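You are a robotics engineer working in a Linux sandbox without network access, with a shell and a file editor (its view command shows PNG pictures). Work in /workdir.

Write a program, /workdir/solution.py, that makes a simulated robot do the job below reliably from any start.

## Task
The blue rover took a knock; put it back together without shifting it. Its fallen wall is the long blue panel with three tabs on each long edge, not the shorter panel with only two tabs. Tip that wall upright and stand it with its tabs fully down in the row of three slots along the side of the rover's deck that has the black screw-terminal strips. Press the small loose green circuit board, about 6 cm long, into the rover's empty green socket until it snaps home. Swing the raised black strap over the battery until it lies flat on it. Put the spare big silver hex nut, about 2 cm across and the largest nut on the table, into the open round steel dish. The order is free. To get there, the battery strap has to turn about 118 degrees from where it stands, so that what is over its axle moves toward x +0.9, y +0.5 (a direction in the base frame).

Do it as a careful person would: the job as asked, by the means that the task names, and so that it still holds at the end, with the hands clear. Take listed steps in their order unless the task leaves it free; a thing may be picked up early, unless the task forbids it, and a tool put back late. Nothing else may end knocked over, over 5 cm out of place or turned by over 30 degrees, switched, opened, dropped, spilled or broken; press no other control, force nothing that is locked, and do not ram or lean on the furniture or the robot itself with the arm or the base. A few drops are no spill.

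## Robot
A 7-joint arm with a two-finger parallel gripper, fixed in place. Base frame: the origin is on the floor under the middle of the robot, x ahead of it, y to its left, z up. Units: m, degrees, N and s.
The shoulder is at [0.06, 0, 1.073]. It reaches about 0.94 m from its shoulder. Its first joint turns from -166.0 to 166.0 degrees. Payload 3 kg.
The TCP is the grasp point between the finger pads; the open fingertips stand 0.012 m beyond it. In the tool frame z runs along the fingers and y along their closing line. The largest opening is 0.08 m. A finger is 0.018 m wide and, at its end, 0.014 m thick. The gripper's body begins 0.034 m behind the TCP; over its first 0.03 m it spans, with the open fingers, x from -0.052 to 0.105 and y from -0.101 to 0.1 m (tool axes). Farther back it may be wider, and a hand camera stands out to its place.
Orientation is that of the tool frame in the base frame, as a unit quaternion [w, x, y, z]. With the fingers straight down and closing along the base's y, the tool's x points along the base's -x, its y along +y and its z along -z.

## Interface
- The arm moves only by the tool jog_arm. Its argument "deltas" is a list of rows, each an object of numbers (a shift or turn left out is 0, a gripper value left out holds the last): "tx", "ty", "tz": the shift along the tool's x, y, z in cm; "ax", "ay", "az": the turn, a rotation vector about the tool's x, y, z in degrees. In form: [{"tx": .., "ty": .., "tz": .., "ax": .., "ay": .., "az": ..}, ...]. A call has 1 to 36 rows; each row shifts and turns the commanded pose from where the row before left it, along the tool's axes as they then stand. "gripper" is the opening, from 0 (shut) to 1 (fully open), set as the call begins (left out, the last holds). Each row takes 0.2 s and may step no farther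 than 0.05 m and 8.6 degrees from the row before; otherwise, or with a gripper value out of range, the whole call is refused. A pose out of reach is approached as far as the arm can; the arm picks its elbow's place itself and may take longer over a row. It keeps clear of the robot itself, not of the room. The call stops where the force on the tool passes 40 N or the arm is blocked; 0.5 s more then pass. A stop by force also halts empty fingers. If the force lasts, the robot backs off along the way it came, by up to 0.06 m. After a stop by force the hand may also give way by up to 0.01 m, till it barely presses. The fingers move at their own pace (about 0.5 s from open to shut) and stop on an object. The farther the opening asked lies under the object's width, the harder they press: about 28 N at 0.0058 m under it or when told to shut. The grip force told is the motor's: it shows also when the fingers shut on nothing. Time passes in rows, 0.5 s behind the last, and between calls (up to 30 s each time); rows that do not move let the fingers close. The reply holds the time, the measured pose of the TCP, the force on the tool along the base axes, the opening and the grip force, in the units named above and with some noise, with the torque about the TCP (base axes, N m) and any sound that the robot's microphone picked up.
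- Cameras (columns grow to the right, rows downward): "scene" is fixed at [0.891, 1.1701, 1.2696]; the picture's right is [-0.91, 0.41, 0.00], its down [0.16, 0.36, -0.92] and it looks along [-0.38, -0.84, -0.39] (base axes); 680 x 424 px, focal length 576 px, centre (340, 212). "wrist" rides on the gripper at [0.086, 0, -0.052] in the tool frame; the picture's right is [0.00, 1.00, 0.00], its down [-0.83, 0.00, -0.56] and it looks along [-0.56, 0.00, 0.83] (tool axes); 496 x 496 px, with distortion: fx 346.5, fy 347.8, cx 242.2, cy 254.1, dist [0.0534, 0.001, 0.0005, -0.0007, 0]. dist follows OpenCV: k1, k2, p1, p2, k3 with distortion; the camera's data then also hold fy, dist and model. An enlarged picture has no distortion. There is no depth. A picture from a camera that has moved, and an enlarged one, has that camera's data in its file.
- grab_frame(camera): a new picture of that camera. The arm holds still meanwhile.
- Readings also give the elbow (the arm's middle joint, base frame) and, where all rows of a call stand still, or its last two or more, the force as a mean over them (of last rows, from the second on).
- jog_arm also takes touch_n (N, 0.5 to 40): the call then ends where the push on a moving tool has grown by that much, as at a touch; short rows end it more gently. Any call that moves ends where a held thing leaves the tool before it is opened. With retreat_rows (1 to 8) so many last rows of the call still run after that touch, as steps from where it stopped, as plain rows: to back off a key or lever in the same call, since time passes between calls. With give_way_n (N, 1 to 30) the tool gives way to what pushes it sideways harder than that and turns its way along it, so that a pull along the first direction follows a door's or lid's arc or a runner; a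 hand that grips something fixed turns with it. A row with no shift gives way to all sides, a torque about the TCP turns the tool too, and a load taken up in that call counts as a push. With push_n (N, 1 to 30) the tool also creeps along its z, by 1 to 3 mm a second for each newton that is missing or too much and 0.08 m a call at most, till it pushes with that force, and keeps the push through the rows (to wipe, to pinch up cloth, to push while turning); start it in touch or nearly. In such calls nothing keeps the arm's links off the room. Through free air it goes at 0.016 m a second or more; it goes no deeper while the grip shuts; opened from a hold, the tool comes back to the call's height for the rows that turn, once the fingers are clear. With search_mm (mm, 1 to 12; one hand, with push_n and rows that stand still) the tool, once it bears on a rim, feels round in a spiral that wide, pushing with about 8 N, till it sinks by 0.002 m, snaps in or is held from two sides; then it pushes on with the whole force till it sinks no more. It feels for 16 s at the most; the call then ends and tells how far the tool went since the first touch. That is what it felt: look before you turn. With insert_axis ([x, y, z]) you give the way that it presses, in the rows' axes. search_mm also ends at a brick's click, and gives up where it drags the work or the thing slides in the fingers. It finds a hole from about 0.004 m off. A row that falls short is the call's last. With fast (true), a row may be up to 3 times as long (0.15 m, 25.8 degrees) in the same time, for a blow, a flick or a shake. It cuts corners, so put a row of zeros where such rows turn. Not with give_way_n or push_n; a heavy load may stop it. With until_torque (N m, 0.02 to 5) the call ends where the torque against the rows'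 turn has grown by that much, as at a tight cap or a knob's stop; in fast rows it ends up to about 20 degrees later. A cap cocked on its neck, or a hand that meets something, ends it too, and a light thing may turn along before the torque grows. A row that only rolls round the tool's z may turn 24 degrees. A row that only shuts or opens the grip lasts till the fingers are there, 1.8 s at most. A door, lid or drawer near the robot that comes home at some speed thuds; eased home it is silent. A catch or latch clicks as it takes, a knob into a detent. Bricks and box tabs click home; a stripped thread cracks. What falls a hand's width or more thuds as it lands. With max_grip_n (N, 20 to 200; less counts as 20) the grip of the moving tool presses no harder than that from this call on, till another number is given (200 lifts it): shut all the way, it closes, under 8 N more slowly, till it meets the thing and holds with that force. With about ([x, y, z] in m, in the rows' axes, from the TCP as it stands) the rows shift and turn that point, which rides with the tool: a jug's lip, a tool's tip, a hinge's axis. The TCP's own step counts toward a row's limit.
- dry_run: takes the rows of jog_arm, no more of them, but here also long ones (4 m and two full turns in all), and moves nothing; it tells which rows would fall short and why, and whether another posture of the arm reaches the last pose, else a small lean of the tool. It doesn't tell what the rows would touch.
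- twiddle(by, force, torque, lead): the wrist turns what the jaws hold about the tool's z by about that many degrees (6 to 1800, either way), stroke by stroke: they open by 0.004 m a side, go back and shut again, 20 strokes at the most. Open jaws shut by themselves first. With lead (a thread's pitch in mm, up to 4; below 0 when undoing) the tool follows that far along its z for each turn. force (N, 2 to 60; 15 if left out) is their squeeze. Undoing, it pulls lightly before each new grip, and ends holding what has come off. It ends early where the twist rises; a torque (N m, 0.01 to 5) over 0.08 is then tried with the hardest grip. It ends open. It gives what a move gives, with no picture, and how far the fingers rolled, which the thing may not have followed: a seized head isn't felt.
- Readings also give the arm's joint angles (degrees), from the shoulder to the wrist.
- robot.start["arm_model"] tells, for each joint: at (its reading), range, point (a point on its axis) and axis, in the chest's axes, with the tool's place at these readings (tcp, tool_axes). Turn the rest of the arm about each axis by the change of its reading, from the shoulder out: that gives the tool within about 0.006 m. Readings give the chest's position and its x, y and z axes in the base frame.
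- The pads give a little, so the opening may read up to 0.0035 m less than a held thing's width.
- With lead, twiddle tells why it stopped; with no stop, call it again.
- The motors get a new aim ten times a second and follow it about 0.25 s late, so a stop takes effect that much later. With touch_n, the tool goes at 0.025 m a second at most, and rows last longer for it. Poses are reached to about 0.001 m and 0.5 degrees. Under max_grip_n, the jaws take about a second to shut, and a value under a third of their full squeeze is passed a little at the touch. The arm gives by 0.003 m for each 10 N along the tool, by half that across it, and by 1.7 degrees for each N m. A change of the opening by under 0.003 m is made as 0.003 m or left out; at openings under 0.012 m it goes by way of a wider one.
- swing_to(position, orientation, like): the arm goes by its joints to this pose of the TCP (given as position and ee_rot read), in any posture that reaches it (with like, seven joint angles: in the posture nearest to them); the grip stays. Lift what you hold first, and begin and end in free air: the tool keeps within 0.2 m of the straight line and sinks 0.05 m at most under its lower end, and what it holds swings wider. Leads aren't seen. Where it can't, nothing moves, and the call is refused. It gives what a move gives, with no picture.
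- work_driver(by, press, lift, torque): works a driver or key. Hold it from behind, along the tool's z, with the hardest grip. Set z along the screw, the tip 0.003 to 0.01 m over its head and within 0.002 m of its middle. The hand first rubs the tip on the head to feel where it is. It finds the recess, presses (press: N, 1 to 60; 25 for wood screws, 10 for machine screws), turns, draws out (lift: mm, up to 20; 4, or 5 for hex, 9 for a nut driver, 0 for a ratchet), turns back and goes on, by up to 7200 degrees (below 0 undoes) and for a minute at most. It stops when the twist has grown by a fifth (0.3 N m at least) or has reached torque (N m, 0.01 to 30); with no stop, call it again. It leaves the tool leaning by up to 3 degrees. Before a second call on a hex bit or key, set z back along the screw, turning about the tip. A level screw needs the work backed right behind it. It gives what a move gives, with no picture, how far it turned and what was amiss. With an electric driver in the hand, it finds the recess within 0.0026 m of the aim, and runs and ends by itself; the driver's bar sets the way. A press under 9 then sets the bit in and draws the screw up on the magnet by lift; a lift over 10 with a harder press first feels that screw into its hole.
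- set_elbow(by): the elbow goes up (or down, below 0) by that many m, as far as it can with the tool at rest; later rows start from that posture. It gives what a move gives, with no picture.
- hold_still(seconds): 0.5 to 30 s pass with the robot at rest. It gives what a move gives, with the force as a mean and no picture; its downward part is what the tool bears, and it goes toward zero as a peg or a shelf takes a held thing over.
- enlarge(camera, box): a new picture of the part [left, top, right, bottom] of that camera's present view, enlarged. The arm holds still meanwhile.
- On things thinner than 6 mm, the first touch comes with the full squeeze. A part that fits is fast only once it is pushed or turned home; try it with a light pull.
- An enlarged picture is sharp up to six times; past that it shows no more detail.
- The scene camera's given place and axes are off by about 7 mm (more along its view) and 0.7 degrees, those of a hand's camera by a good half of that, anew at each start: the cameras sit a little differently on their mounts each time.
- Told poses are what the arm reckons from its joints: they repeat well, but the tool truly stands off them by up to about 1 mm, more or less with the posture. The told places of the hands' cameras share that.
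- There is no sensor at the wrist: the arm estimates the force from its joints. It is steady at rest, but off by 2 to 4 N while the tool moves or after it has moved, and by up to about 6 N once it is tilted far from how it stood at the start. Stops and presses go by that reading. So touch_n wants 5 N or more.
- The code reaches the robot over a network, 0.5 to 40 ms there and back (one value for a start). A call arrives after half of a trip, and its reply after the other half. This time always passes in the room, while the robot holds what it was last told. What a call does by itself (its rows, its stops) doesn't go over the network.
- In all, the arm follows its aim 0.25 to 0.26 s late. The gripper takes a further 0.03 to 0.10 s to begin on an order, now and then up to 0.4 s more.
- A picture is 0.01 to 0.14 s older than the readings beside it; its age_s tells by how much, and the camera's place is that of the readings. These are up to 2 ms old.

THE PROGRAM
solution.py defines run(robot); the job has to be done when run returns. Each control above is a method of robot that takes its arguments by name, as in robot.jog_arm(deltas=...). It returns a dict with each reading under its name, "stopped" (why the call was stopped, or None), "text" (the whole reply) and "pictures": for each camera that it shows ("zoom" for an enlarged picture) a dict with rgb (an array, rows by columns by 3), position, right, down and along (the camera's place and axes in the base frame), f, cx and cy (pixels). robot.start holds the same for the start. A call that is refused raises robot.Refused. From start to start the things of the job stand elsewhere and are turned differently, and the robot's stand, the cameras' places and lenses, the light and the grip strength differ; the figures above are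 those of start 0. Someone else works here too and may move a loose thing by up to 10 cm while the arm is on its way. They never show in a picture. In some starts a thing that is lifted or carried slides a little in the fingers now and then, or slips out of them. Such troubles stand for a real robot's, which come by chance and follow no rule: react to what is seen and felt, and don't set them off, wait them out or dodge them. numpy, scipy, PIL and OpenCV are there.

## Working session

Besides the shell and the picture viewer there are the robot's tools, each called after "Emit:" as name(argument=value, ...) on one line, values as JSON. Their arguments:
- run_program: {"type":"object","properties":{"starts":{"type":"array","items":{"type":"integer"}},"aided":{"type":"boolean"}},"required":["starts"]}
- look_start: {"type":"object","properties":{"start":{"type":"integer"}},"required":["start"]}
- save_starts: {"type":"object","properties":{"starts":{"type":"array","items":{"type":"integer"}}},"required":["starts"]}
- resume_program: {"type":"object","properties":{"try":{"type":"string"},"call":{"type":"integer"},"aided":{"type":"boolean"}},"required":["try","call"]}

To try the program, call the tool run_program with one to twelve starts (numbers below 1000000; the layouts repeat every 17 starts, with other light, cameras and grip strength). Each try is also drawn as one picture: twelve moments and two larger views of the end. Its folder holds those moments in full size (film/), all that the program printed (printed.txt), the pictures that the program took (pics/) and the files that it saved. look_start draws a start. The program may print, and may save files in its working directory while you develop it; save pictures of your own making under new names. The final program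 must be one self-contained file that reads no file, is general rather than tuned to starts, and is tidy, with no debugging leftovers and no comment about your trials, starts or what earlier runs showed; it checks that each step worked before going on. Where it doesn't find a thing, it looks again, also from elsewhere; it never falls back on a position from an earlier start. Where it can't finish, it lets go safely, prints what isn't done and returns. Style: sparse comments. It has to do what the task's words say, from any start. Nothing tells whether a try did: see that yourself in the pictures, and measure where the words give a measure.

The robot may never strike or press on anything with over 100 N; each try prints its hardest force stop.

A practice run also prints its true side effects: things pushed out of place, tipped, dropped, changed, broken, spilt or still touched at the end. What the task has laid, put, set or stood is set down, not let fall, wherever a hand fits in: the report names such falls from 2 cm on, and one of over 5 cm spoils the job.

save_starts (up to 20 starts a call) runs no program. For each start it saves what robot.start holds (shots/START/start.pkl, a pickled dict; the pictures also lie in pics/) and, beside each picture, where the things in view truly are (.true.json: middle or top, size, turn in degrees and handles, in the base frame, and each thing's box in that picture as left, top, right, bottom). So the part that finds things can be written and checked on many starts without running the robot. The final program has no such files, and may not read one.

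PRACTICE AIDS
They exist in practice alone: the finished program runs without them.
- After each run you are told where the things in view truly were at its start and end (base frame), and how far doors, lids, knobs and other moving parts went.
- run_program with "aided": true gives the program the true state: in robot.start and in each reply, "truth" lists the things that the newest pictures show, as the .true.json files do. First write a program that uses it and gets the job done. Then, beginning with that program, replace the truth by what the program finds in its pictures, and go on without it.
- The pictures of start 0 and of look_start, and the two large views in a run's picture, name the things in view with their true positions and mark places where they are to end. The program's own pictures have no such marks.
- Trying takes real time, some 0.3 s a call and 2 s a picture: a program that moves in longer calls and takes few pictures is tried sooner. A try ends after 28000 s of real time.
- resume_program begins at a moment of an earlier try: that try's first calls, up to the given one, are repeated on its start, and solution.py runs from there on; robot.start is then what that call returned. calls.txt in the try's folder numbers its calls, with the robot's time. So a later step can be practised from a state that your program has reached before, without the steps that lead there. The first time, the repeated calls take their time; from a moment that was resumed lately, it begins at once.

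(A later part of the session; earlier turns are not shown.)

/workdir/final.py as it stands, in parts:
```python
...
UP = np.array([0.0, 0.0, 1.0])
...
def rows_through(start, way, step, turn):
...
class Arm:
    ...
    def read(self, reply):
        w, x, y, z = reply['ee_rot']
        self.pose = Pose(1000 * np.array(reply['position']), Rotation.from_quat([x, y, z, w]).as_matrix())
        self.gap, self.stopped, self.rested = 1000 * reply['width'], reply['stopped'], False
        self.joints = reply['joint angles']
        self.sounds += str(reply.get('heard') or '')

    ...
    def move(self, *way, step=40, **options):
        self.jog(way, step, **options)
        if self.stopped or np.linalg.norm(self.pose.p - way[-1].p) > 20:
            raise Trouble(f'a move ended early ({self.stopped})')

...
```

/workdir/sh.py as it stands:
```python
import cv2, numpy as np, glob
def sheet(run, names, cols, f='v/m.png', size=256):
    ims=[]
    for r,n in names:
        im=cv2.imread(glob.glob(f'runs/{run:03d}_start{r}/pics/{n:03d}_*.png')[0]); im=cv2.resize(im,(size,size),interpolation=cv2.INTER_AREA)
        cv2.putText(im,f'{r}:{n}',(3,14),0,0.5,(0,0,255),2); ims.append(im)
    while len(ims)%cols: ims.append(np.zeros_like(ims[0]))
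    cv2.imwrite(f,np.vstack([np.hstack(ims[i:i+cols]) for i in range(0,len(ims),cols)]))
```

View /workdir/v/m.png

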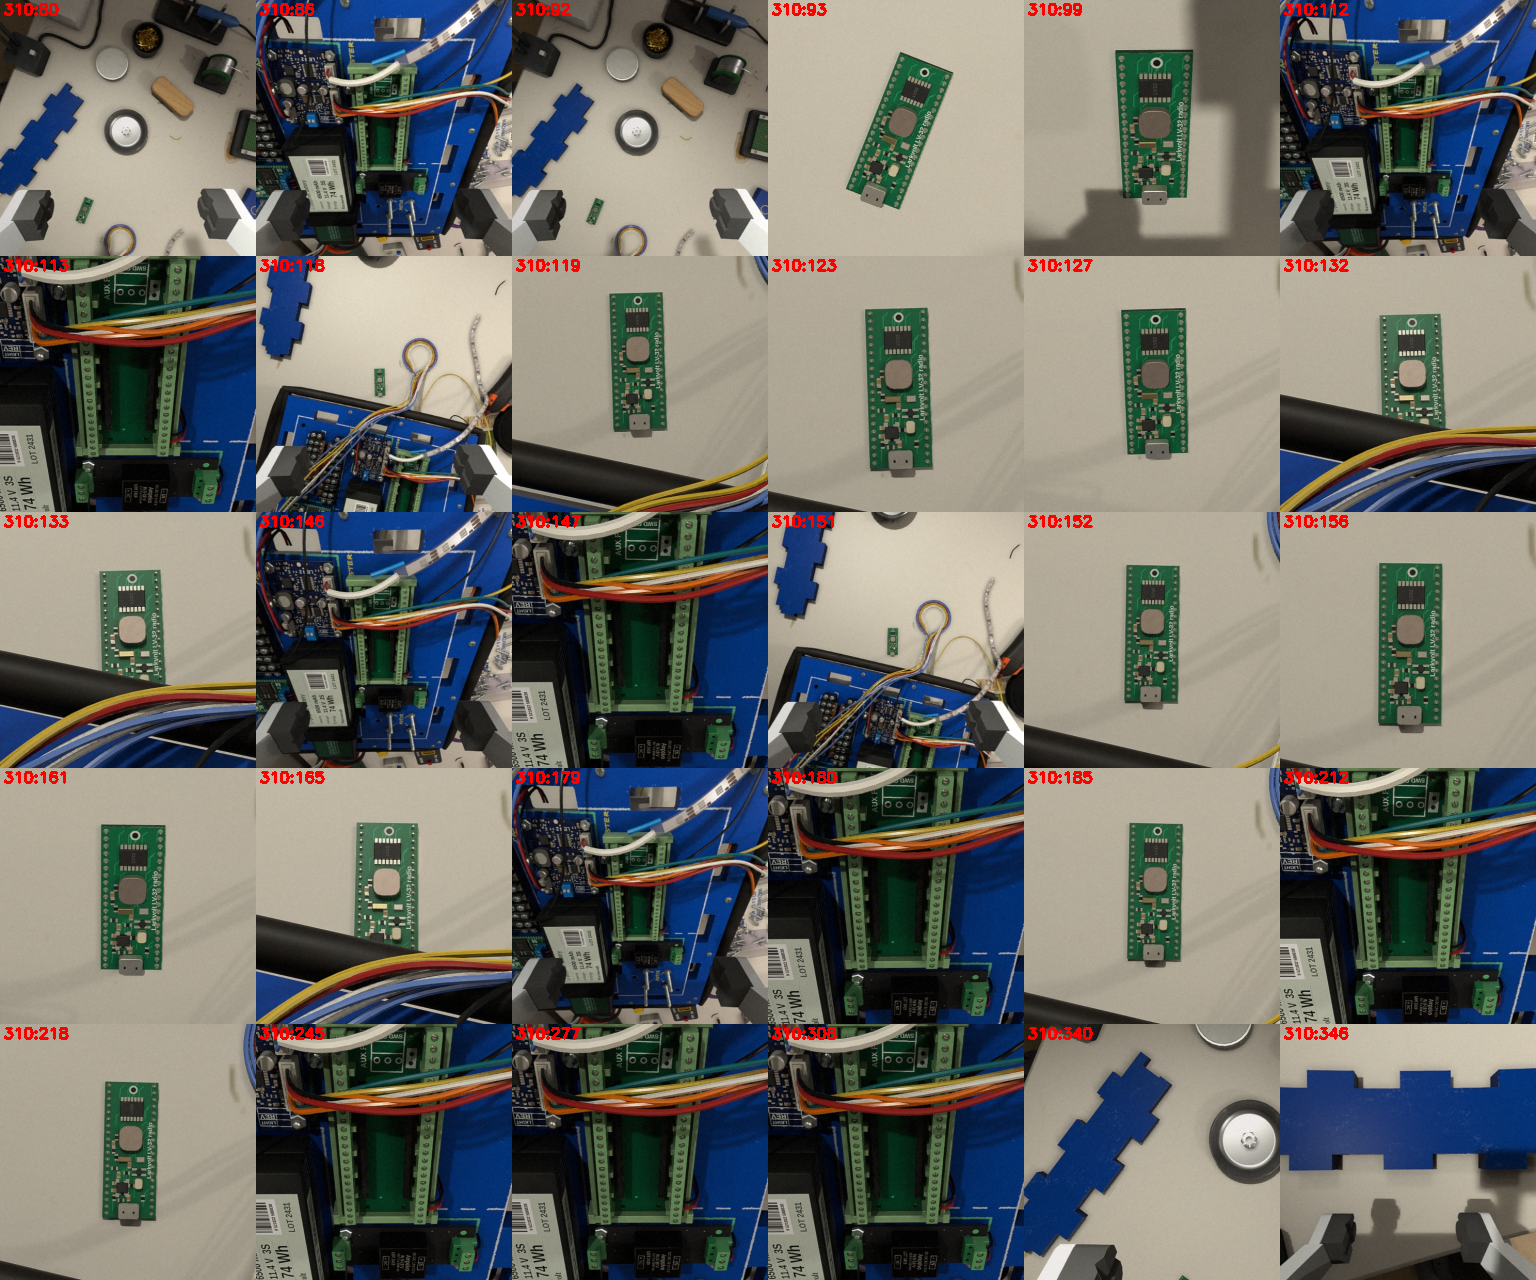

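```bash
cd /workdir; cat mk.sh; cat hooks.py; ls; sed -n 1000,1022p solution.py
```

```text
#!/bin/sh
cd /workdir; cat src/*.py > final.py; cat final.py hooks.py > solution.py; python3 -m pyflakes final.py 2>/dev/null; python3 -c "import final"


import pickle as _pk
np.set_printoptions(precision=2, suppress=True, linewidth=200)
_views, _log = [], open('trace.txt', 'w')
def _say(*a): print(*a, file=_log, flush=True)
def _fmt(x):
    if isinstance(x, Pose): return f'<{x.p} z{x.R[:, 2]} yaw{x.yaw:.2f}>'
    if isinstance(x, Part): return x.name
    if isinstance(x, (float, np.floating)): return f'{x:.2f}'
    if isinstance(x, (tuple, list)): return '(' + ', '.join(map(_fmt, x)) + ')'
    return '' if callable(x) or isinstance(x, (View, Arm, Job)) else str(x)
def _keep(look):
    def wrapped(self, *a, **k):
        v = look(self, *a, **k); n = len(_views); _views.append(1); v.n = n
        d = dict(v.__dict__, rgb=v.rgb.astype(np.uint8), camera=(v.camera.p, v.camera.R), tool=(self.pose.p, self.pose.R))
        _pk.dump(d, open(f'v{n:03d}.pkl', 'wb'))
        return v
    return wrapped
Arm.look = _keep(Arm.look)
def _trace(owner, name, after):
    f = getattr(owner, name)
    def wrapped(self, *a, **k):
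        try: r = f(self, *a, **k)
        except Exception as e:
            _say(f'{name}{_fmt(a)} RAISED {e!r}'); raise
        _say(f'v{len(_views) - 1} {name} {after(self, a, r)}'); return r
    setattr(owner, name, wrapped)
def _state(s): return f'at {s.pose.p} j{s.joints[0]:.0f},{s.joints[2]:.0f} F{s.force} gap {s.gap:.1f} {(s.stopped or "")[11:45]}'
def _err(s, g): e = g.inverse() @ s.pose; return f'err {e.p} {e.twist}'
_trace(Arm, 'feel_to', lambda s, a, r: f'{r} ' + _err(s, a[0]) + ' ' + _state(s))
_trace(Arm, 'settle', lambda s, a, r: _err(s, a[0]))
_trace(Arm, 'press', lambda s, a, r: f'{a} ' + _state(s))
_trace(Arm, 'rub', lambda s, a, r: _state(s))
_trace(Arm, 'grip', lambda s, a, r: f'{_fmt(a)} ' + _state(s))
_trace(Job, 'calibrate', lambda s, a, r: f'{_fmt(s.rover)} mount {s.arm.mount.p}')
_trace(Job, 'locate', lambda s, a, r: f'{a[0].name} {_fmt(a[0].pose)} rel {s.rover.inverse()(a[0].pose.p)}')
_trace(Job, 'measure_rover', lambda s, a, r: _fmt(s.rover.inverse() @ r))
_trace(Job, 'trace_board', lambda s, a, r: f'{r} ' + _fmt((s.rover @ SEAT).inverse() @ s.board.pose))
for _n in ('fetch_board', 'strap_is_flat', 'nut_is_in_dish', 'wall_in_hand', 'take', 'shut_strap', 'stow_nut', 'seat_board', 'tip_wall', 'stand_wall', 'wall_is_home', 'shift_wall', 'find_rover', 'board_is_on'):
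    if hasattr(Job, _n): _trace(Job, _n, lambda s, a, r: f'{_fmt(a[:1])} -> {_fmt(r)}')
_recover = Job.recover
def _recover2(self):
    import sys
    print('T:', str(sys.exc_info()[1]).replace('something is ', '').replace('a move ended early (stopped in row', '(')[:38], (self.rover or Pose()).inverse()(self.arm.pose.p).round()); _recover(self)
Job.recover = _recover2
_bf = best_fit
def best_fit(views, shape, guesses, *a, **k):
    s, p = _bf(views, shape, guesses, *a, **k)
    name = {id(WALL): 'wall', id(BOARD): 'board', id(NUT): 'nut', id(dish_edges): 'dish', id(rover_edges): 'rover', id(wall_top_edges): 'top'}.get(id(shape), '?')
    _say(f'   fit {name} v{getattr(views[0], "n", -1)} {s:.2f} {_fmt(p)}')
    if p is not None: _pk.dump((name, [getattr(v, 'n', -1) for v in views], p.p, p.R, s, [(g.p, g.R) for g in guesses]), open('fits.pk', 'ab'))
    return s, p
_read = Arm.read
def _read2(self, reply):
    _read(self, reply); self.force = np.array(reply['ft_force'])
    if reply.get('heard') or (reply['stopped'] and 'changed by as much' not in reply['stopped']): _say('  !!', reply.get('heard'), reply['stopped'], _state(self))
Arm.read = _read2
for _n in ('trace_wall', 'find_wall'):
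    _trace(Job, _n, lambda s, a, r: f'{r} {_fmt(s.rover.inverse() @ s.wall.pose)} x{(s.rover.inverse() @ s.wall.pose).R[:, 0]}')
_trace(Job, 'slot_wall', lambda s, a, r: '')
_mt = cv2.matchTemplate
def _mt2(*a):
    m = _mt(*a); _say('  pattern', m.max(0).argmax() - 40, m.max(1).argmax() - 4, f'{m.max():.2f} at0 {m[:, 38:43].max():.2f}'); return m
cv2.matchTemplate = _mt2

_unw = Arm.unwind
def _unw2(self):
    j = list(self.joints); _unw(self)
    if j != list(self.joints): _say('unwound', j, self.joints, self.stopped, _err(self, self.aim)); print('unwound', j, self.joints, file=_jl)
Arm.unwind = _unw2
_jog = Arm.jog
_jl = open('joints.txt', 'w')
def _jog2(self, way, *a, **k):
    j = np.array(self.joints); _jog(self, way, *a, **k)
    if abs(j - self.joints).max() > 8: print(f'v{len(_views)} r{apart(self.pose.p, SHOULDER):.0f} az{azimuth(self.pose.p):.0f} z{self.pose.p[2]:.0f} rel{(hand_angles(self.pose) - (azimuth(self.pose.p), 0)).round()} j{np.round(self.joints).astype(int)} elbow{self.elbow}', file=_jl, flush=True)
Arm.jog = _jog2
_read3 = Arm.read
def _read4(self, reply):
    _read3(self, reply); self.elbow = (1000 * np.array(reply['elbow'])).astype(int)
Arm.read = _read4
_rch = Arm.reaches
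def _rch2(self, goal, *on):
    d = self.robot.dry_run; txt = []
    class R:
        def __getattr__(s, n): return getattr(robot, n)
        def dry_run(s, **k):
            r = d(**k); txt.append(r['text']); return r
    robot = self.robot; self.robot = R()
    try: ok = _rch(self, goal, *on)
    finally: self.robot = robot
    if not ok: _say('  unreachable', _fmt(goal), len(on), [t[t.find('would fall short'):][:330] for t in txt])
    return ok
Arm.reaches = _rch2
all.txt
b_dry.py
ba.py
base.py
c0.py
chk.py
drops.py
dv.py
e1.py
e2.py
e3.py
e4.py
e5.py
e6.py
e7.py
e8.py
ed.py
ex.py
final.py
h_drop.py
h_res.py
h_sh.py
h_wall.py
homechk.py
homechk2.py
homechk3.py
hooks.py
mk.sh
mkprint.py
mont.py
old
pics
print.txt
runs
sh.py
shots
slide.py
solution.py
sq.py
src
start0
survey.py
t.py
t1.py
t2.py
t211.py
t3.py
t_cal.py
tw.py
v
vis.py
x1.py
x2.py
xb.py
            board.yard = level(board.pose.p + self.way_out([board.pose.p], HAND_ROOM), self.rover.yaw)
        elif not self.board_print.find([board.view], self.bench):
            board.pose = board.pose.nudged(rx=180)

    def board_is_on(self, seat):
        off = seat.inverse() @ self.board.pose
        return np.linalg.norm(off.p[:2]) < 2.3 and off.tilt < 8 and abs(off.R[0, 1]) < 0.1

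    def grasps_across_board(self, width, xs=(0,)):
        pose = self.board.pose
        return [Grasp(hand(pose((x, 0, 0)) + UP * (FINGERTIP - BOARD.half), pose.yaw + turn), width, 31)
                for turn in (0, 180) for x in xs]

    def grasps_by_shield(self, *turns):
        """The shield stands proud of the board, so these need no room beside it."""
        return [Grasp(self.board.pose @ hand(SHIELD + FINGERTIP * UP, turn), SHIELD_WIDTH, 16) for turn in turns]

    def fetch_board(self):
        """Takes it wherever the fingers fit, however it leans, and lays it in its yard."""
        arm, board = self.arm, self.board
        xs = np.array([0, 12, 21, -12]) * np.copysign(1, board.pose.R[2, 0])
        grasps = self.grasps_by_shield(90, 270) if board.pose.R[2, 2] > 0.85 else []
        grasp = self.approach(board, grasps + self.grasps_across_board((4, BOARD_WIDTH), xs), 45)
```

```bash
cd /workdir; ls runs/057_start310/film; python3 -c "
import cv2,glob,numpy as np
fs=sorted(glob.glob('runs/057_start310/film/*'))
print(fs)
ims=[cv2.imread(f) for f in fs]
print([i.shape for i in ims])
"
```

```text
00_0s.png
01_18s.png
02_47s.png
03_77s.png
04_110s.png
05_142s.png
06_183s.png
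07_234s.png
08_296s.png
09_370s.png
10_474s.png
11_595s.png
['runs/057_start310/film/00_0s.png', 'runs/057_start310/film/01_18s.png', 'runs/057_start310/film/02_47s.png', 'runs/057_start310/film/03_77s.png', 'runs/057_start310/film/04_110s.png', 'runs/057_start310/film/05_142s.png', 'runs/057_start310/film/06_183s.png', 'runs/057_start310/film/07_234s.png', 'runs/057_start310/film/08_296s.png', 'runs/057_start310/film/09_370s.png', 'runs/057_start310/film/10_474s.png', 'runs/057_start310/film/11_595s.png']
[(400, 640, 3), (400, 640, 3), (400, 640, 3), (400, 640, 3), (400, 640, 3), (400, 640, 3), (400, 640, 3), (400, 640, 3), (400, 640, 3), (400, 640, 3), (400, 640, 3), (400, 640, 3)]
```

```bash
cd /workdir; ./mk.sh; cmp final.py old/final_v10.py && echo ok
```

```text
ok
```

Emit:
run_program(starts=[310,306,303,305,309])

```text
start 310: the program ran to its end; ended at 350 s after 246 calls; force stops 0; side effects: none; picture: runs/058_start310/film.png
truly, at the start (base frame, m): slotted wall panel middle [0.269, 0.447, 0.746], turned -60.0 degrees; far deck slots top [0.508, 0.211, 0.812], turned 120.0 degrees; rover chassis middle [0.574, 0.358, 0.805], turned 120.0 degrees; battery strap middle [0.61, 0.198, 0.88], turned to 120.0 degrees (shut -3.0, open 170.0); nut middle [0.403, 0.544, 0.744], turned 135.0 degrees; steel parts dish middle [0.324, 0.622, 0.752], turned 137.0 degrees; motor nut middle [0.573, 0.17, 0.827], turned 120.0 degrees; motor nut middle [0.595, 0.183, 0.827], turned 120.0 degrees; motor nut middle [0.587, 0.143, 0.827], turned 120.0 degrees; rover battery middle [0.636, 0.236, 0.839], turned 120.0 degrees; motor nut middle [0.611, 0.155, 0.827], turned 120.0 degrees; drive wheel middle [0.555, 0.142, 0.778], turned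 to 0.0 degrees (shut 0.0, open 360.0); timber stand middle [0.63, 0.251, 0.776], turned 120.0 degrees; controller module middle [0.446, 0.474, 0.742], turned 135.0 degrees; motor nut middle [0.708, 0.245, 0.827], turned 120.0 degrees; motor nut middle [0.724, 0.218, 0.827], turned 120.0 degrees
truly, at the end (base frame, m): slotted wall panel middle [0.512, 0.205, 0.849], turned 120.0 degrees; far deck slots top [0.508, 0.211, 0.812], turned 120.0 degrees; rover chassis middle [0.575, 0.358, 0.805], turned 120.0 degrees; battery strap middle [0.651, 0.222, 0.852], turned to -0.4 degrees (shut -3.0, open 170.0); nut middle [0.324, 0.622, 0.751], turned 135.0 degrees; steel parts dish middle [0.324, 0.622, 0.752], turned 137.0 degrees; rover battery middle [0.636, 0.236, 0.839], turned 120.0 degrees; reverse switch middle [0.588, 0.319, 0.837], slid to 0.0 (shut 0.0, open 0.003); controller module middle [0.64, 0.341, 0.849], turned 120.0 degrees; test button middle [0.577, 0.333, 0.835], slid to -0.0 (shut 0.0, open 0.001); motor nut middle [0.595, 0.183, 0.827], turned 120.0 degrees; caster nut middle [0.553, 0.326, 0.827], turned 120.0 degrees; motor nut middle [0.573, 0.17, 0.827], turned 120.0 degrees; caster nut middle [0.601, 0.354, 0.827], turned 120.0 degrees; motor nut middle [0.611, 0.155, 0.827], turned 120.0 degrees; motor nut middle [0.587, 0.143, 0.827], turned 120.0 degrees
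truly, parts that move: battery strap turns from -3 (shut) to 170 (open) degrees: 120 at the start, -0.4 to 120 on the way, -0.4 at the end; drive wheel turns from 0 (shut) to 360 (open) degrees: 0 at the start, 0 to 0 on the way, 0 at the end; test button slides from 0 (shut) to 1 (open) mm: -0 at the start, -0 to -0 on the way, -0 at the end; brass wool slides from 0 (shut) to 11 (open) mm: -0 at the start, -0 to -0 on the way, -0 at the end; work lamp switch slides from 0 (shut) to 8 (open) mm: 8 at the start, 8 to 8 on the way, 8 at the end; reverse switch slides from 0 (shut) to 3 (open) mm: 0 at the start, 0 to 0 on the way, 0 at the end; light switch slides from 0 (shut) to 3 (open) mm: 0 at the start, 0 to 0 on the way, 0 at the end; glue gun trigger slides from 0 (shut) to 8 (open) mm: -0 at the start, -0 to -0 on the way, -0 at the end
T: ( 4: the held thing left the tool; the [ 77. 258. -26.]

start 306: the program ran to its end; ended at 312 s after 205 calls; force stops 0; side effects: none; picture: runs/058_start306/film.png
truly, at the start (base frame, m): slotted wall panel middle [0.269, 0.518, 0.746], turned -60.0 degrees; far deck slots top [0.508, 0.282, 0.812], turned 120.0 degrees; rover chassis middle [0.574, 0.429, 0.805], turned 120.0 degrees; battery strap middle [0.61, 0.269, 0.88], turned to 120.0 degrees (shut -3.0, open 170.0); nut middle [0.403, 0.615, 0.744], turned 135.0 degrees; steel parts dish middle [0.322, 0.7, 0.752], turned -138.0 degrees; work lamp switch middle [0.113, 0.585, 0.774], slid to 0.008 (shut 0.0, open 0.008); work lamp plug middle [-0.002, 0.712, 0.782], turned 135.0 degrees; work lamp cord middle [0.077, 0.701, 0.754]; alcohol pad tin middle [0.184, 0.721, 0.749], turned 135.0 degrees
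truly, at the end (base frame, m): slotted wall panel middle [0.511, 0.277, 0.849], turned 120.0 degrees; far deck slots top [0.508, 0.282, 0.812], turned 120.0 degrees; rover chassis middle [0.574, 0.429, 0.805], turned 120.0 degrees; battery strap middle [0.651, 0.293, 0.852], turned to -0.4 degrees (shut -3.0, open 170.0); nut middle [0.324, 0.699, 0.751], turned 136.0 degrees; steel parts dish middle [0.325, 0.7, 0.752], turned -138.0 degrees; rover battery middle [0.636, 0.307, 0.839], turned 120.0 degrees; light switch middle [0.585, 0.388, 0.837], slid to 0.0 (shut 0.0, open 0.003); controller module middle [0.64, 0.411, 0.849], turned 120.0 degrees; motor nut middle [0.595, 0.254, 0.827], turned 120.0 degrees; test button middle [0.577, 0.404, 0.835], slid to -0.0 (shut 0.0, open 0.001); motor nut middle [0.573, 0.241, 0.827], turned 120.0 degrees; caster nut middle [0.553, 0.397, 0.827], turned 120.0 degrees; motor nut middle [0.611, 0.226, 0.827], turned 120.0 degrees; motor nut middle [0.587, 0.214, 0.827], turned 120.0 degrees; caster nut middle [0.601, 0.425, 0.827], turned 120.0 degrees
truly, parts that move: battery strap turns from -3 (shut) to 170 (open) degrees: 120 at the start, -0.4 to 120 on the way, -0.4 at the end; work lamp switch slides from 0 (shut) to 8 (open) mm: 8 at the start, 8 to 8 on the way, 8 at the end; drive wheel turns from 0 (shut) to 360 (open) degrees: 0 at the start, 0 to 0 on the way, 0 at the end; test button slides from 0 (shut) to 1 (open) mm: -0 at the start, -0 to -0 on the way, -0 at the end; brass wool slides from 0 (shut) to 11 (open) mm: -0 at the start, -0 to -0 on the way, -0 at the end; reverse switch slides from 0 (shut) to 3 (open) mm: 0 at the start, 0 to 0 on the way, 0 at the end; light switch slides from 0 (shut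) to 3 (open) mm: 0 at the start, 0 to 0 on the way, 0 at the end; glue gun trigger slides from 0 (shut) to 8 (open) mm: -0 at the start, -0 to -0 on the way, -0 at the end

start 303: the program ran to its end; ended at 369 s after 269 calls; force stops 0; side effects: none; picture: runs/058_start303/film.png
truly, at the start (base frame, m): slotted wall panel middle [0.198, 0.518, 0.746], turned -60.0 degrees; rover chassis middle [0.504, 0.429, 0.805], turned 120.0 degrees; battery strap middle [0.54, 0.269, 0.88], turned to 120.0 degrees (shut -3.0, open 170.0); nut middle [0.332, 0.615, 0.744], turned 135.0 degrees; steel parts dish middle [0.332, 0.728, 0.752], turned 135.0 degrees; balance board middle [0.59, 0.032, 0.744], turned 135.0 degrees; balance board lead middle [0.624, 0.003, 0.746]; balance wire middle [0.622, 0.156, 0.798]; balance wire middle [0.625, 0.157, 0.799]; start button middle [0.704, 0.013, 0.788], slid to -0.0 (shut 0.0, open 0.002); balance wire middle [0.627, 0.158, 0.798]; balance wire middle [0.63, 0.16, 0.798]; charger mode switch middle [0.733, -0.016, 0.789], slid to 0.0 (shut 0.0, open 0.01); battery power lead middle [0.666, 0.16, 0.799]; battery return lead middle [0.675, 0.166, 0.796]; battery charger middle [0.721, -0.035, 0.762], turned 135.0 degrees
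truly, at the end (base frame, m): slotted wall panel middle [0.441, 0.276, 0.849], turned 120.0 degrees; far deck slots top [0.438, 0.282, 0.812], turned 120.0 degrees; rover chassis middle [0.504, 0.429, 0.805], turned 120.0 degrees; battery strap middle [0.58, 0.293, 0.852], turned to -0.4 degrees (shut -3.0, open 170.0); nut middle [0.333, 0.727, 0.751], turned 134.0 degrees; steel parts dish middle [0.332, 0.728, 0.752], turned 135.0 degrees; rover battery middle [0.565, 0.307, 0.839], turned 120.0 degrees; light switch middle [0.514, 0.388, 0.837], slid to 0.0 (shut 0.0, open 0.003); reverse switch middle [0.517, 0.39, 0.837], slid to 0.0 (shut 0.0, open 0.003); controller module middle [0.57, 0.411, 0.849], turned 120.0 degrees; test button middle [0.506, 0.404, 0.835], slid to -0.0 (shut 0.0, open 0.001); motor nut middle [0.524, 0.254, 0.827], turned 120.0 degrees; motor nut middle [0.503, 0.241, 0.827], turned 120.0 degrees; caster nut middle [0.482, 0.397, 0.827], turned 120.0 degrees; motor nut middle [0.54, 0.226, 0.827], turned 120.0 degrees; caster nut middle [0.531, 0.425, 0.827], turned 120.0 degrees
truly, parts that move: battery strap turns from -3 (shut) to 170 (open) degrees: 120 at the start, -0.4 to 120 on the way, -0.4 at the end; start button slides from 0 (shut) to 2 (open) mm: -0 at the start, -0 to -0 on the way, -0 at the end; charger mode switch slides from 0 (shut) to 10 (open) mm: 0 at the start, 0 to 0 on the way, 0 at the end; drive wheel turns from 0 (shut) to 360 (open) degrees: 0 at the start, 0 to 0 on the way, 0 at the end; test button slides from 0 (shut) to 1 (open) mm: -0 at the start, -0 to -0 on the way, -0 at the end; work lamp switch slides from 0 (shut) to 8 (open) mm: 8 at the start, 8 to 8 on the way, 8 at the end; brass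 wool slides from 0 (shut) to 11 (open) mm: -0 at the start, -0 to -0 on the way, -0 at the end; glue gun switch slides from 0 (shut) to 8 (open) mm: 0 at the start, 0 to 0 on the way, 0 at the end
T: ( 5: the held thing left the tool; the [-49. 321.  12.]

start 305: the program ran to its end; ended at 369 s after 269 calls; force stops 0; side effects: none; picture: runs/058_start305/film.png
truly, at the start (base frame, m): slotted wall panel middle [0.198, 0.518, 0.746], turned -60.0 degrees; far deck slots top [0.438, 0.282, 0.812], turned 120.0 degrees; rover chassis middle [0.504, 0.429, 0.805], turned 120.0 degrees; battery strap middle [0.54, 0.269, 0.88], turned to 120.0 degrees (shut -3.0, open 170.0); nut middle [0.332, 0.615, 0.744], turned 135.0 degrees; steel parts dish middle [0.332, 0.728, 0.752], turned 135.0 degrees; controller module middle [0.375, 0.544, 0.742], turned 135.0 degrees; motor nut middle [0.524, 0.254, 0.827], turned 120.0 degrees; rover battery middle [0.565, 0.307, 0.839], turned 120.0 degrees
truly, at the end (base frame, m): slotted wall panel middle [0.441, 0.276, 0.849], turned 120.0 degrees; far deck slots top [0.438, 0.282, 0.812], turned 120.0 degrees; rover chassis middle [0.504, 0.429, 0.805], turned 120.0 degrees; battery strap middle [0.58, 0.293, 0.852], turned to -0.4 degrees (shut -3.0, open 170.0); nut middle [0.333, 0.73, 0.751], turned 136.0 degrees; steel parts dish middle [0.332, 0.728, 0.752], turned 135.0 degrees; rover battery middle [0.565, 0.307, 0.839], turned 120.0 degrees; light switch middle [0.514, 0.388, 0.837], slid to 0.0 (shut 0.0, open 0.003); reverse switch middle [0.517, 0.39, 0.837], slid to 0.0 (shut 0.0, open 0.003); controller module middle [0.57, 0.412, 0.849], turned 120.0 degrees; test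 button middle [0.506, 0.404, 0.835], slid to -0.0 (shut 0.0, open 0.001); motor nut middle [0.524, 0.254, 0.827], turned 120.0 degrees; motor nut middle [0.503, 0.241, 0.827], turned 120.0 degrees; caster nut middle [0.482, 0.397, 0.827], turned 120.0 degrees; motor nut middle [0.54, 0.226, 0.827], turned 120.0 degrees; caster nut middle [0.531, 0.425, 0.827], turned 120.0 degrees
truly, parts that move: battery strap turns from -3 (shut) to 170 (open) degrees: 120 at the start, -0.4 to 120 on the way, -0.4 at the end; drive wheel turns from 0 (shut) to 360 (open) degrees: 0 at the start, 0 to 0 on the way, 0 at the end; test button slides from 0 (shut) to 1 (open) mm: -0 at the start, -0 to -0 on the way, -0 at the end; brass wool slides from 0 (shut) to 11 (open) mm: -0 at the start, -0 to -0 on the way, -0 at the end; work lamp switch slides from 0 (shut) to 8 (open) mm: 8 at the start, 8 to 8 on the way, 8 at the end; glue gun switch slides from 0 (shut) to 8 (open) mm: 0 at the start, 0 to 0 on the way, 0 at the end; glue gun trigger slides from 0 (shut) to 8 (open) mm: -0 at the start, -0 to -0 on the way, -0 at the end; reverse switch slides from 0 (shut) to 3 (open) mm: 0 at the start, 0 to 0 on the way, 0 at the end
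T: the nut has left its place [ 76. 342. -26.]

start 309: the program ran to its end; ended at 310 s after 213 calls; force stops 0; side effects: none; picture: runs/058_start309/film.png
truly, at the start (base frame, m): slotted wall panel middle [0.269, 0.447, 0.746], turned -60.0 degrees; rover chassis middle [0.574, 0.358, 0.805], turned 120.0 degrees; battery strap middle [0.61, 0.198, 0.88], turned to 120.0 degrees (shut -3.0, open 170.0); nut middle [0.403, 0.544, 0.744], turned 135.0 degrees; steel parts dish middle [0.359, 0.651, 0.752], turned -41.0 degrees; work lamp switch middle [0.113, 0.515, 0.774], slid to 0.008 (shut 0.0, open 0.008); work lamp cord middle [0.077, 0.63, 0.754]; alcohol pad tin middle [0.184, 0.651, 0.749], turned 135.0 degrees; brass wool pot middle [0.17, 0.735, 0.752], turned 135.0 degrees
truly, at the end (base frame, m): slotted wall panel middle [0.511, 0.206, 0.849], turned 120.0 degrees; far deck slots top [0.508, 0.211, 0.812], turned 120.0 degrees; rover chassis middle [0.574, 0.358, 0.805], turned 120.0 degrees; battery strap middle [0.651, 0.222, 0.852], turned to -0.4 degrees (shut -3.0, open 170.0); nut middle [0.358, 0.649, 0.751], turned 135.0 degrees; steel parts dish middle [0.359, 0.651, 0.752], turned -41.0 degrees; rover battery middle [0.636, 0.236, 0.839], turned 120.0 degrees; light switch middle [0.585, 0.317, 0.837], slid to 0.0 (shut 0.0, open 0.003); controller module middle [0.64, 0.341, 0.849], turned 120.0 degrees; test button middle [0.577, 0.333, 0.835], slid to -0.0 (shut 0.0, open 0.001); motor nut middle [0.595, 0.183, 0.827], turned 120.0 degrees; caster nut middle [0.553, 0.326, 0.827], turned 120.0 degrees; motor nut middle [0.573, 0.17, 0.827], turned 120.0 degrees; motor nut middle [0.611, 0.155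, 0.827], turned 120.0 degrees; caster nut middle [0.601, 0.354, 0.827], turned 120.0 degrees; motor nut middle [0.587, 0.143, 0.827], turned 120.0 degrees
truly, parts that move: battery strap turns from -3 (shut) to 170 (open) degrees: 120 at the start, -0.4 to 120 on the way, -0.4 at the end; work lamp switch slides from 0 (shut) to 8 (open) mm: 8 at the start, 8 to 8 on the way, 8 at the end; drive wheel turns from 0 (shut) to 360 (open) degrees: 0 at the start, 0 to 0 on the way, 0 at the end; tape lock slides from 0 (shut) to 6 (open) mm: 0 at the start, 0 to 0 on the way, 0 at the end; tape hook slides from 0 (shut) to 58 (open) mm: -0 at the start, -0 to -0 on the way, -0 at the end; test button slides from 0 (shut) to 1 (open) mm: -0 at the start, -0 to -0 on the way, -0 at the end; glue gun switch slides from 0 (shut) to 8 (open) mm: 0 at the start, 0 to 0 on the way, 0 at the end; brass wool slides from 0 (shut) to 11 (open) mm: -0 at the start, -0 to -0 on the way, -0 at the end
```

```bash
cd /workdir; cp final.py solution.py; cat h_res.py; echo ------; cat h_sh.py | head -60; echo -----; cat h_drop.py | head -60
```

```text
def run(robot):
    global DROPS
    import base64, zlib
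    DROPS = {}
    job = Job(robot)
    job.arm.move(job.arm.aim + 60 * UP)
    job.see_to(lambda: job.rover, job.find_rover)
    job.locate(job.dish)
    job.board_print = Print.__new__(Print)
    a, b = _pk.loads(zlib.decompress(base64.b64decode(_PRINT)))
    job.board_print.points, job.board_print.keys = np.array(a), np.float32(b)
    job.board.yard = job.rover.nudged(77, 284, -DECK_HEIGHT + 0.8)
    job.board.pose = job.rover.nudged(160, 110, 1)
    job.board.misses = MISSES
    print(job.see_to(lambda: job.board_snapped, job.seat_board))
------

def run(robot):
    global DROPS
    DROPS = {}
    job = Job(robot); arm, board = job.arm, job.board
    job.see_to(lambda: job.rover, job.find_rover)
    job.see_to(job.nut_is_in_dish, job.stow_nut)
    job.find_board(); job.fetch_board()
    for i in range(4):
        try:
            job.find_board()
            job.take(board, job.approach(board, job.grasps_by_shield(90, 270), 45), 3, give_way_n=5)
            home, g = arm.pose, arm.gap
            job.lift_gently(home)
            top = home + 45 * UP
            job.carry(top, top.nudged(y=30, rz=40), top.nudged(y=-30), top + 60 * UP, top, home + 15 * UP)
            print(f'held {g:.1f}->{arm.gap:.1f}', end='; ')
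            arm.feel_to(home, 8, 15); job.let_go()
        except Trouble:
            job.recover()
-----
import os
_carry = Job.carry
_done = []
def _carry2(self, *way):
    y0, y1 = (self.rover.inverse()(p.p)[1] for p in (self.arm.aim, way[-1]))
    if self.load is self.wall and len(way) == 1 and y0 > 250 and y1 < 20 and not _done:
        _done.append(1)
        y = np.random.default_rng(int.from_bytes(os.urandom(4), 'little')).uniform(0, 230)
        arm = self.arm; at = lambda y: arm.aim + (way[-1].p - arm.aim.p) * (y0 - y) / (y0 - y1)
        a, b = at(y + 25), at(y - 17)
        arm.move(a, step=14)
        arm.jog([b], 14, gripper=(arm.gap + 4) / 80)
        arm.grip(0)
        print('dropped at', round(y), 'gap', arm.gap)
        self.wall.pose = arm.pose @ self.held
        raise Trouble('forced drop')
    _carry(self, *way)
Job.carry = _carry2
def run(robot):
    job = Job(robot); job.find_rover()
    print('RESULT', job.see_to(job.wall_is_home, job.stand_wall))
```

```bash
cd /workdir; python3 -c "
from sh import sheet
sheet(57,[(306,n) for n in (112,113,118,131,132,136,137,142,146,150,151,157,170,175,176,188,202,269,270,284,290,383,384,400,498,499,613,614,725,726,837,838,859,860,865,870,882,936,1034,1035,1056,1057)],7,size=224)"
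```

```text
(no output)
```

View /workdir/v/m.png

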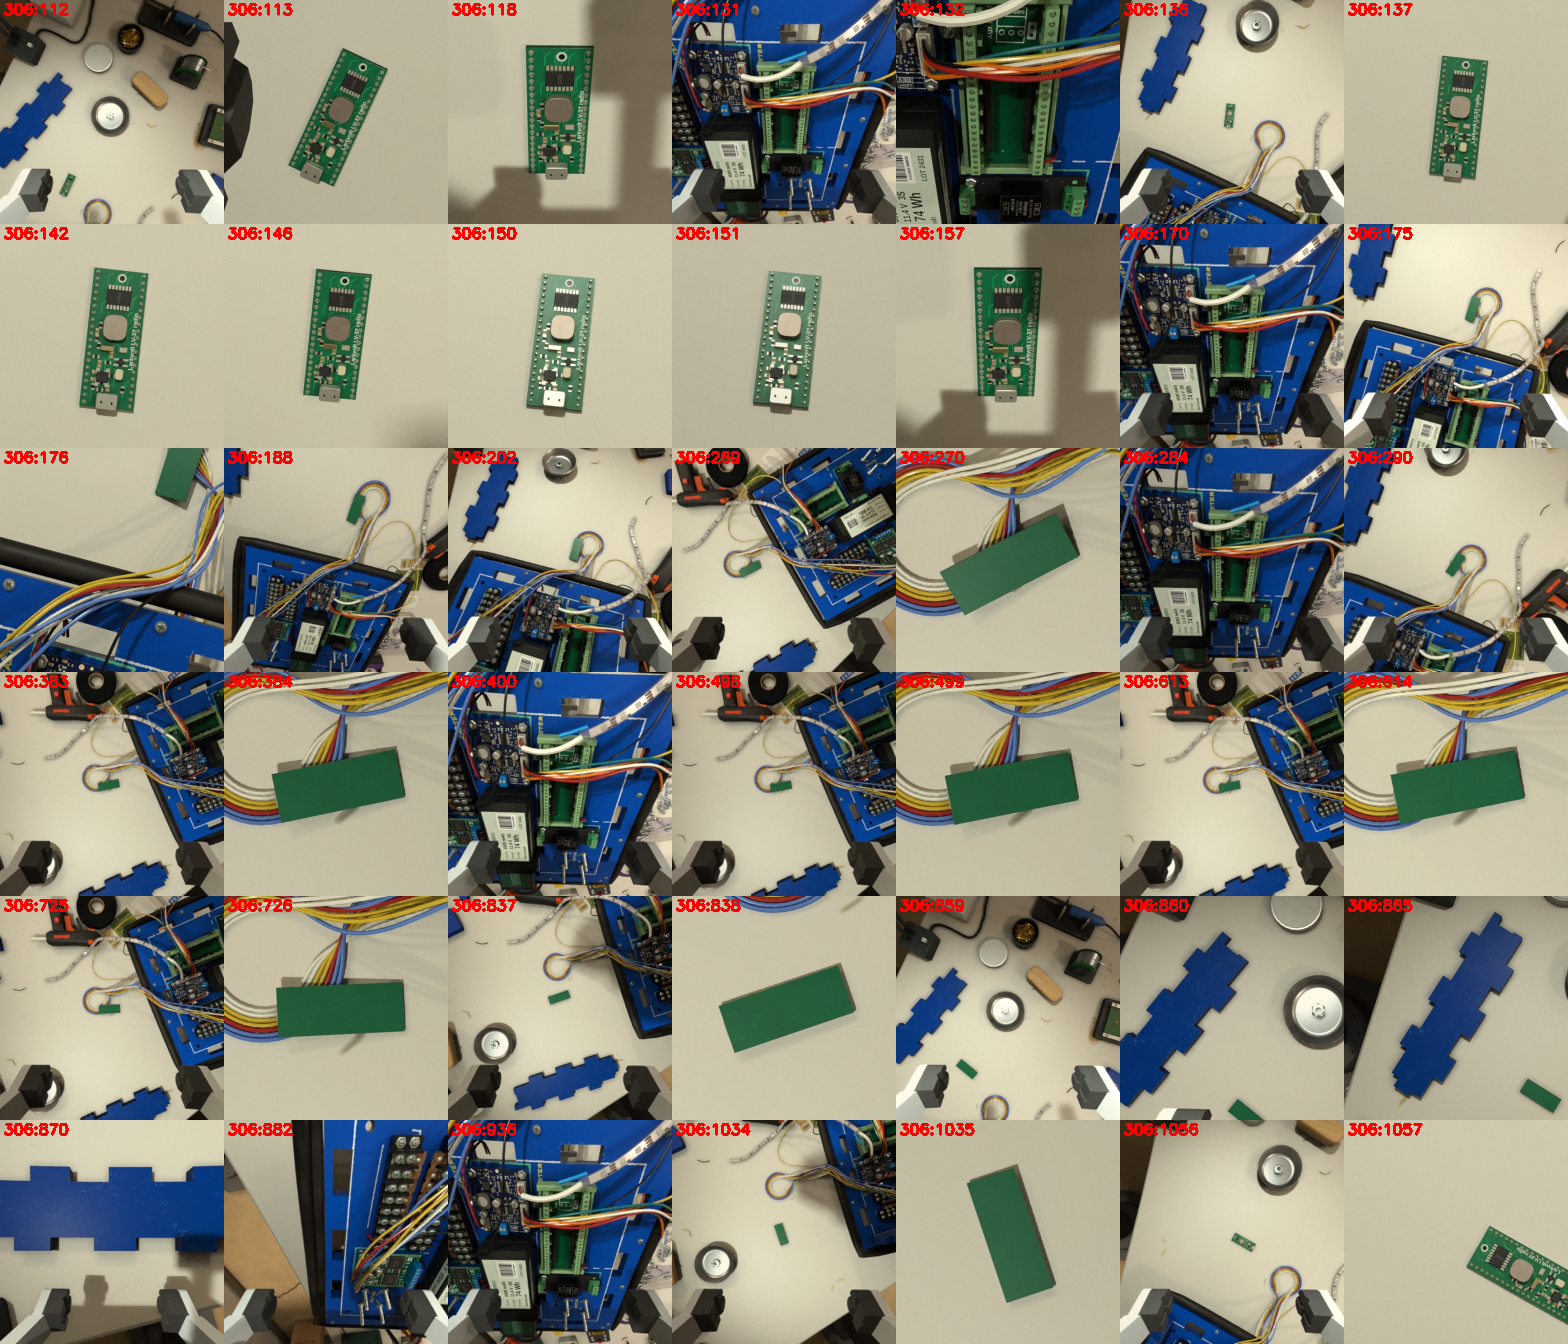

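```bash
cd /workdir; cat > h_drag.py <<'EOF'

def run(robot):
    np.set_printoptions(precision=2, suppress=True, linewidth=200)
    print({k: v for k, v in robot.start.items() if k in ('position', 'ee_rot', 'ft_force', 'stopped', 'width', 'text')})
EOF
cat final.py h_drag.py > solution.py
```

```text
(no output)
```

Emit:
resume_program(try="057_start310", call=117)

```text
start 310: the program ran to its end; ended at 166 s after 0 calls; force stops 0; side effects: module is still touched; picture: runs/059_start310/film.png
truly, at the start (base frame, m): slotted wall panel middle [0.269, 0.447, 0.746], turned -60.0 degrees; far deck slots top [0.508, 0.211, 0.812], turned 120.0 degrees; rover chassis middle [0.574, 0.358, 0.805], turned 120.0 degrees; battery strap middle [0.61, 0.198, 0.88], turned to 120.0 degrees (shut -3.0, open 170.0); nut middle [0.403, 0.544, 0.744], turned 135.0 degrees; steel parts dish middle [0.324, 0.622, 0.752], turned 137.0 degrees; motor nut middle [0.573, 0.17, 0.827], turned 120.0 degrees; motor nut middle [0.595, 0.183, 0.827], turned 120.0 degrees; motor nut middle [0.587, 0.143, 0.827], turned 120.0 degrees; rover battery middle [0.636, 0.236, 0.839], turned 120.0 degrees; motor nut middle [0.611, 0.155, 0.827], turned 120.0 degrees; drive wheel middle [0.555, 0.142, 0.778], turned to 0.0 degrees (shut 0.0, open 360.0); timber stand middle [0.63, 0.251, 0.776], turned 120.0 degrees; controller module middle [0.446, 0.474, 0.742], turned 135.0 degrees; motor nut middle [0.708, 0.245, 0.827], turned 120.0 degrees; motor nut middle [0.724, 0.218, 0.827], turned 120.0 degrees
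truly, at the end (base frame, m): slotted wall panel middle [0.269, 0.447, 0.746], turned -60.0 degrees; far deck slots top [0.508, 0.211, 0.812], turned 120.0 degrees; rover chassis middle [0.574, 0.358, 0.805], turned 120.0 degrees; battery strap middle [0.651, 0.222, 0.852], turned to -0.4 degrees (shut -3.0, open 170.0); nut middle [0.324, 0.622, 0.751], turned 135.0 degrees; steel parts dish middle [0.324, 0.622, 0.752], turned 137.0 degrees; controller module middle [0.512, 0.429, 0.742], turned 134.0 degrees; mandrel card middle [0.713, 0.511, 0.742], turned 136.0 degrees; timber stand middle [0.63, 0.251, 0.776], turned 120.0 degrees; cutting bit card middle [0.735, 0.468, 0.743], turned 136.0 degrees; rover battery middle [0.636, 0.236, 0.839], turned 120.0 degrees; cordless glue gun middle [0.719, 0.605, 0.754], turned 96.0 degrees; glue gun trigger middle [0.717, 0.601, 0.755], slid to -0.0 (shut 0.0, open 0.008); wire offcut middle [0.557, 0.715, 0.741], turned 100.0 degrees; zip bag middle [0.777, 0.419, 0.742], its own corners [[0.822, 0.436, 0.74], [0.789, 0.465, 0.74], [0.732, 0.402, 0.74], [0.763, 0.374, 0.74]], 100% lying open; glue gun switch middle [0.716, 0.624, 0.773], slid to 0.0 (shut 0.0, open 0.008)
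truly, parts that move: battery strap turns from -3 (shut) to 170 (open) degrees: 120 at the start, -0.4 to 120 on the way, -0.4 at the end; drive wheel turns from 0 (shut) to 360 (open) degrees: 0 at the start, 0 to 0 on the way, 0 at the end; brass wool slides from 0 (shut) to 11 (open) mm: -0 at the start, -0 to -0 on the way, -0 at the end; glue gun trigger slides from 0 (shut) to 8 (open) mm: -0 at the start, -0 to -0 on the way, -0 at the end; glue gun switch slides from 0 (shut) to 8 (open) mm: 0 at the start, 0 to 0 on the way, 0 at the end
{'stopped': None, 'text': "clock: 165.6\nposition: [0.4967, 0.4447, 0.7556]\nee_rot: [0.147, 0.491, 0.854, -0.087]\nft_force: [-1.5, -2.4, 9.0]\nmean force: [-1.75, -2.56, 8.22]\nft_torque: [-0.12, -0.06, -0.09]\nwidth: 0.0\ngrasp_force: 20.2\njoint angles: [78.6, 50.6, -31.5, 102.3, 9.4, 41.1, 107.7]\nelbow: [0.159, 0.2749, 1.2189]\njoints allow a turn about the tool's z of: [30.0, -350.0]\nchest position: [-0.0001, -0.0002, 1.073]\nchest axes: [[1.0, 0.0, 0.0002], [0.0, 1.0, 0.0001], [-0.0002, -0.0001, 1.0]]", 'position': [0.4967, 0.4447, 0.7556], 'ee_rot': [0.147, 0.491, 0.854, -0.087], 'ft_force': [-1.5, -2.4, 9.0], 'width': 0.0}
```

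Emit:
resume_program(try="057_start310", call=118)

```text
start 310: the program ran to its end; ended at 168 s after 0 calls; force stops 1, the hardest at 40 N; side effects: none; picture: runs/060_start310/film.png
truly, at the start (base frame, m): slotted wall panel middle [0.269, 0.447, 0.746], turned -60.0 degrees; far deck slots top [0.508, 0.211, 0.812], turned 120.0 degrees; rover chassis middle [0.574, 0.358, 0.805], turned 120.0 degrees; battery strap middle [0.61, 0.198, 0.88], turned to 120.0 degrees (shut -3.0, open 170.0); nut middle [0.403, 0.544, 0.744], turned 135.0 degrees; steel parts dish middle [0.324, 0.622, 0.752], turned 137.0 degrees; motor nut middle [0.573, 0.17, 0.827], turned 120.0 degrees; motor nut middle [0.595, 0.183, 0.827], turned 120.0 degrees; motor nut middle [0.587, 0.143, 0.827], turned 120.0 degrees; rover battery middle [0.636, 0.236, 0.839], turned 120.0 degrees; motor nut middle [0.611, 0.155, 0.827], turned 120.0 degrees; drive wheel middle [0.555, 0.142, 0.778], turned to 0.0 degrees (shut 0.0, open 360.0); timber stand middle [0.63, 0.251, 0.776], turned 120.0 degrees; controller module middle [0.446, 0.474, 0.742], turned 135.0 degrees; motor nut middle [0.708, 0.245, 0.827], turned 120.0 degrees; motor nut middle [0.724, 0.218, 0.827], turned 120.0 degrees
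truly, at the end (base frame, m): slotted wall panel middle [0.269, 0.447, 0.746], turned -60.0 degrees; far deck slots top [0.508, 0.211, 0.812], turned 120.0 degrees; rover chassis middle [0.574, 0.358, 0.805], turned 120.0 degrees; battery strap middle [0.651, 0.222, 0.852], turned to -0.4 degrees (shut -3.0, open 170.0); nut middle [0.324, 0.622, 0.751], turned 135.0 degrees; steel parts dish middle [0.324, 0.622, 0.752], turned 137.0 degrees; controller module middle [0.508, 0.431, 0.742], turned 133.0 degrees; mandrel card middle [0.713, 0.511, 0.742], turned 136.0 degrees; timber stand middle [0.63, 0.251, 0.776], turned 120.0 degrees; cutting bit card middle [0.735, 0.468, 0.743], turned 136.0 degrees; wire offcut middle [0.557, 0.715, 0.741], turned 100.0 degrees; cordless glue gun middle [0.719, 0.605, 0.754], turned 96.0 degrees; glue gun trigger middle [0.717, 0.601, 0.755], slid to -0.0 (shut 0.0, open 0.008); rover battery middle [0.636, 0.236, 0.839], turned 120.0 degrees; glue gun switch middle [0.716, 0.624, 0.773], slid to 0.0 (shut 0.0, open 0.008); zip bag middle [0.777, 0.419, 0.742], its own corners [[0.822, 0.436, 0.74], [0.789, 0.465, 0.74], [0.732, 0.402, 0.74], [0.763, 0.374, 0.74]], 100% lying open
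truly, parts that move: battery strap turns from -3 (shut) to 170 (open) degrees: 120 at the start, -0.4 to 120 on the way, -0.4 at the end; drive wheel turns from 0 (shut) to 360 (open) degrees: 0 at the start, 0 to 0 on the way, 0 at the end; glue gun trigger slides from 0 (shut) to 8 (open) mm: -0 at the start, -0 to -0 on the way, -0 at the end; glue gun switch slides from 0 (shut) to 8 (open) mm: 0 at the start, 0 to 0 on the way, 0 at the end
{'stopped': 'stopped in row 10: the force on the tool passed its limit at 40 N (the readings are from after the stop); the commanded pose is now the measured one', 'text': "clock: 168.1\nposition: [0.48, 0.4595, 0.7537]\nee_rot: [0.108, 0.496, 0.859, -0.062]\nft_force: [0.4, -0.4, -0.7]\nft_torque: [-0.25, 0.15, 0.16]\nwidth: 0.0\ngrasp_force: 0.3\njoint angles: [76.8, 48.5, -28.0, 103.9, 12.6, 38.4, 105.8]\nelbow: [0.163, 0.2679, 1.2279]\njoints allow a turn about the tool's z of: [30.0, -350.0]\nchest position: [0.0001, -0.0001, 1.073]\nchest axes: [[1.0, 0.0, 0.0], [0.0, 1.0, 0.0], [0.0, 0.0, 1.0]]\nstops so far: 1, the hardest at 40 N\nstopped in row 10: the force on the tool passed its limit at 40 N (the readings are from after the stop); the commanded pose is now the measured one", 'position': [0.48, 0.4595, 0.7537], 'ee_rot': [0.108, 0.496, 0.859, -0.062], 'ft_force': [0.4, -0.4, -0.7], 'width': 0.0}
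```

```bash
cd /workdir; cat > h_drag.py <<'EOF'

def run(robot):
    np.set_printoptions(precision=1, suppress=True, linewidth=200)
    robot.start['pictures'] = robot.grab_frame(camera='wrist')['pictures']
    arm = Arm(robot)
    arm.aim = arm.pose + UP * -0.3 * 8
    out = np.array([-0.5, 0.866, 0])
    for i in range(8):
        rows = rows_through(arm.aim, [arm.aim + 10 * out], 4, 7)
        r = robot.jog_arm(deltas=rows); arm.read(r); arm.aim = arm.aim + 10 * out
        print(arm.pose.p, r['ft_force'], r['stopped'])
    arm.move(arm.aim + 40 * UP)
    robot.grab_frame(camera='wrist')
EOF
cat final.py h_drag.py > solution.py
```

```text
(no output)
```

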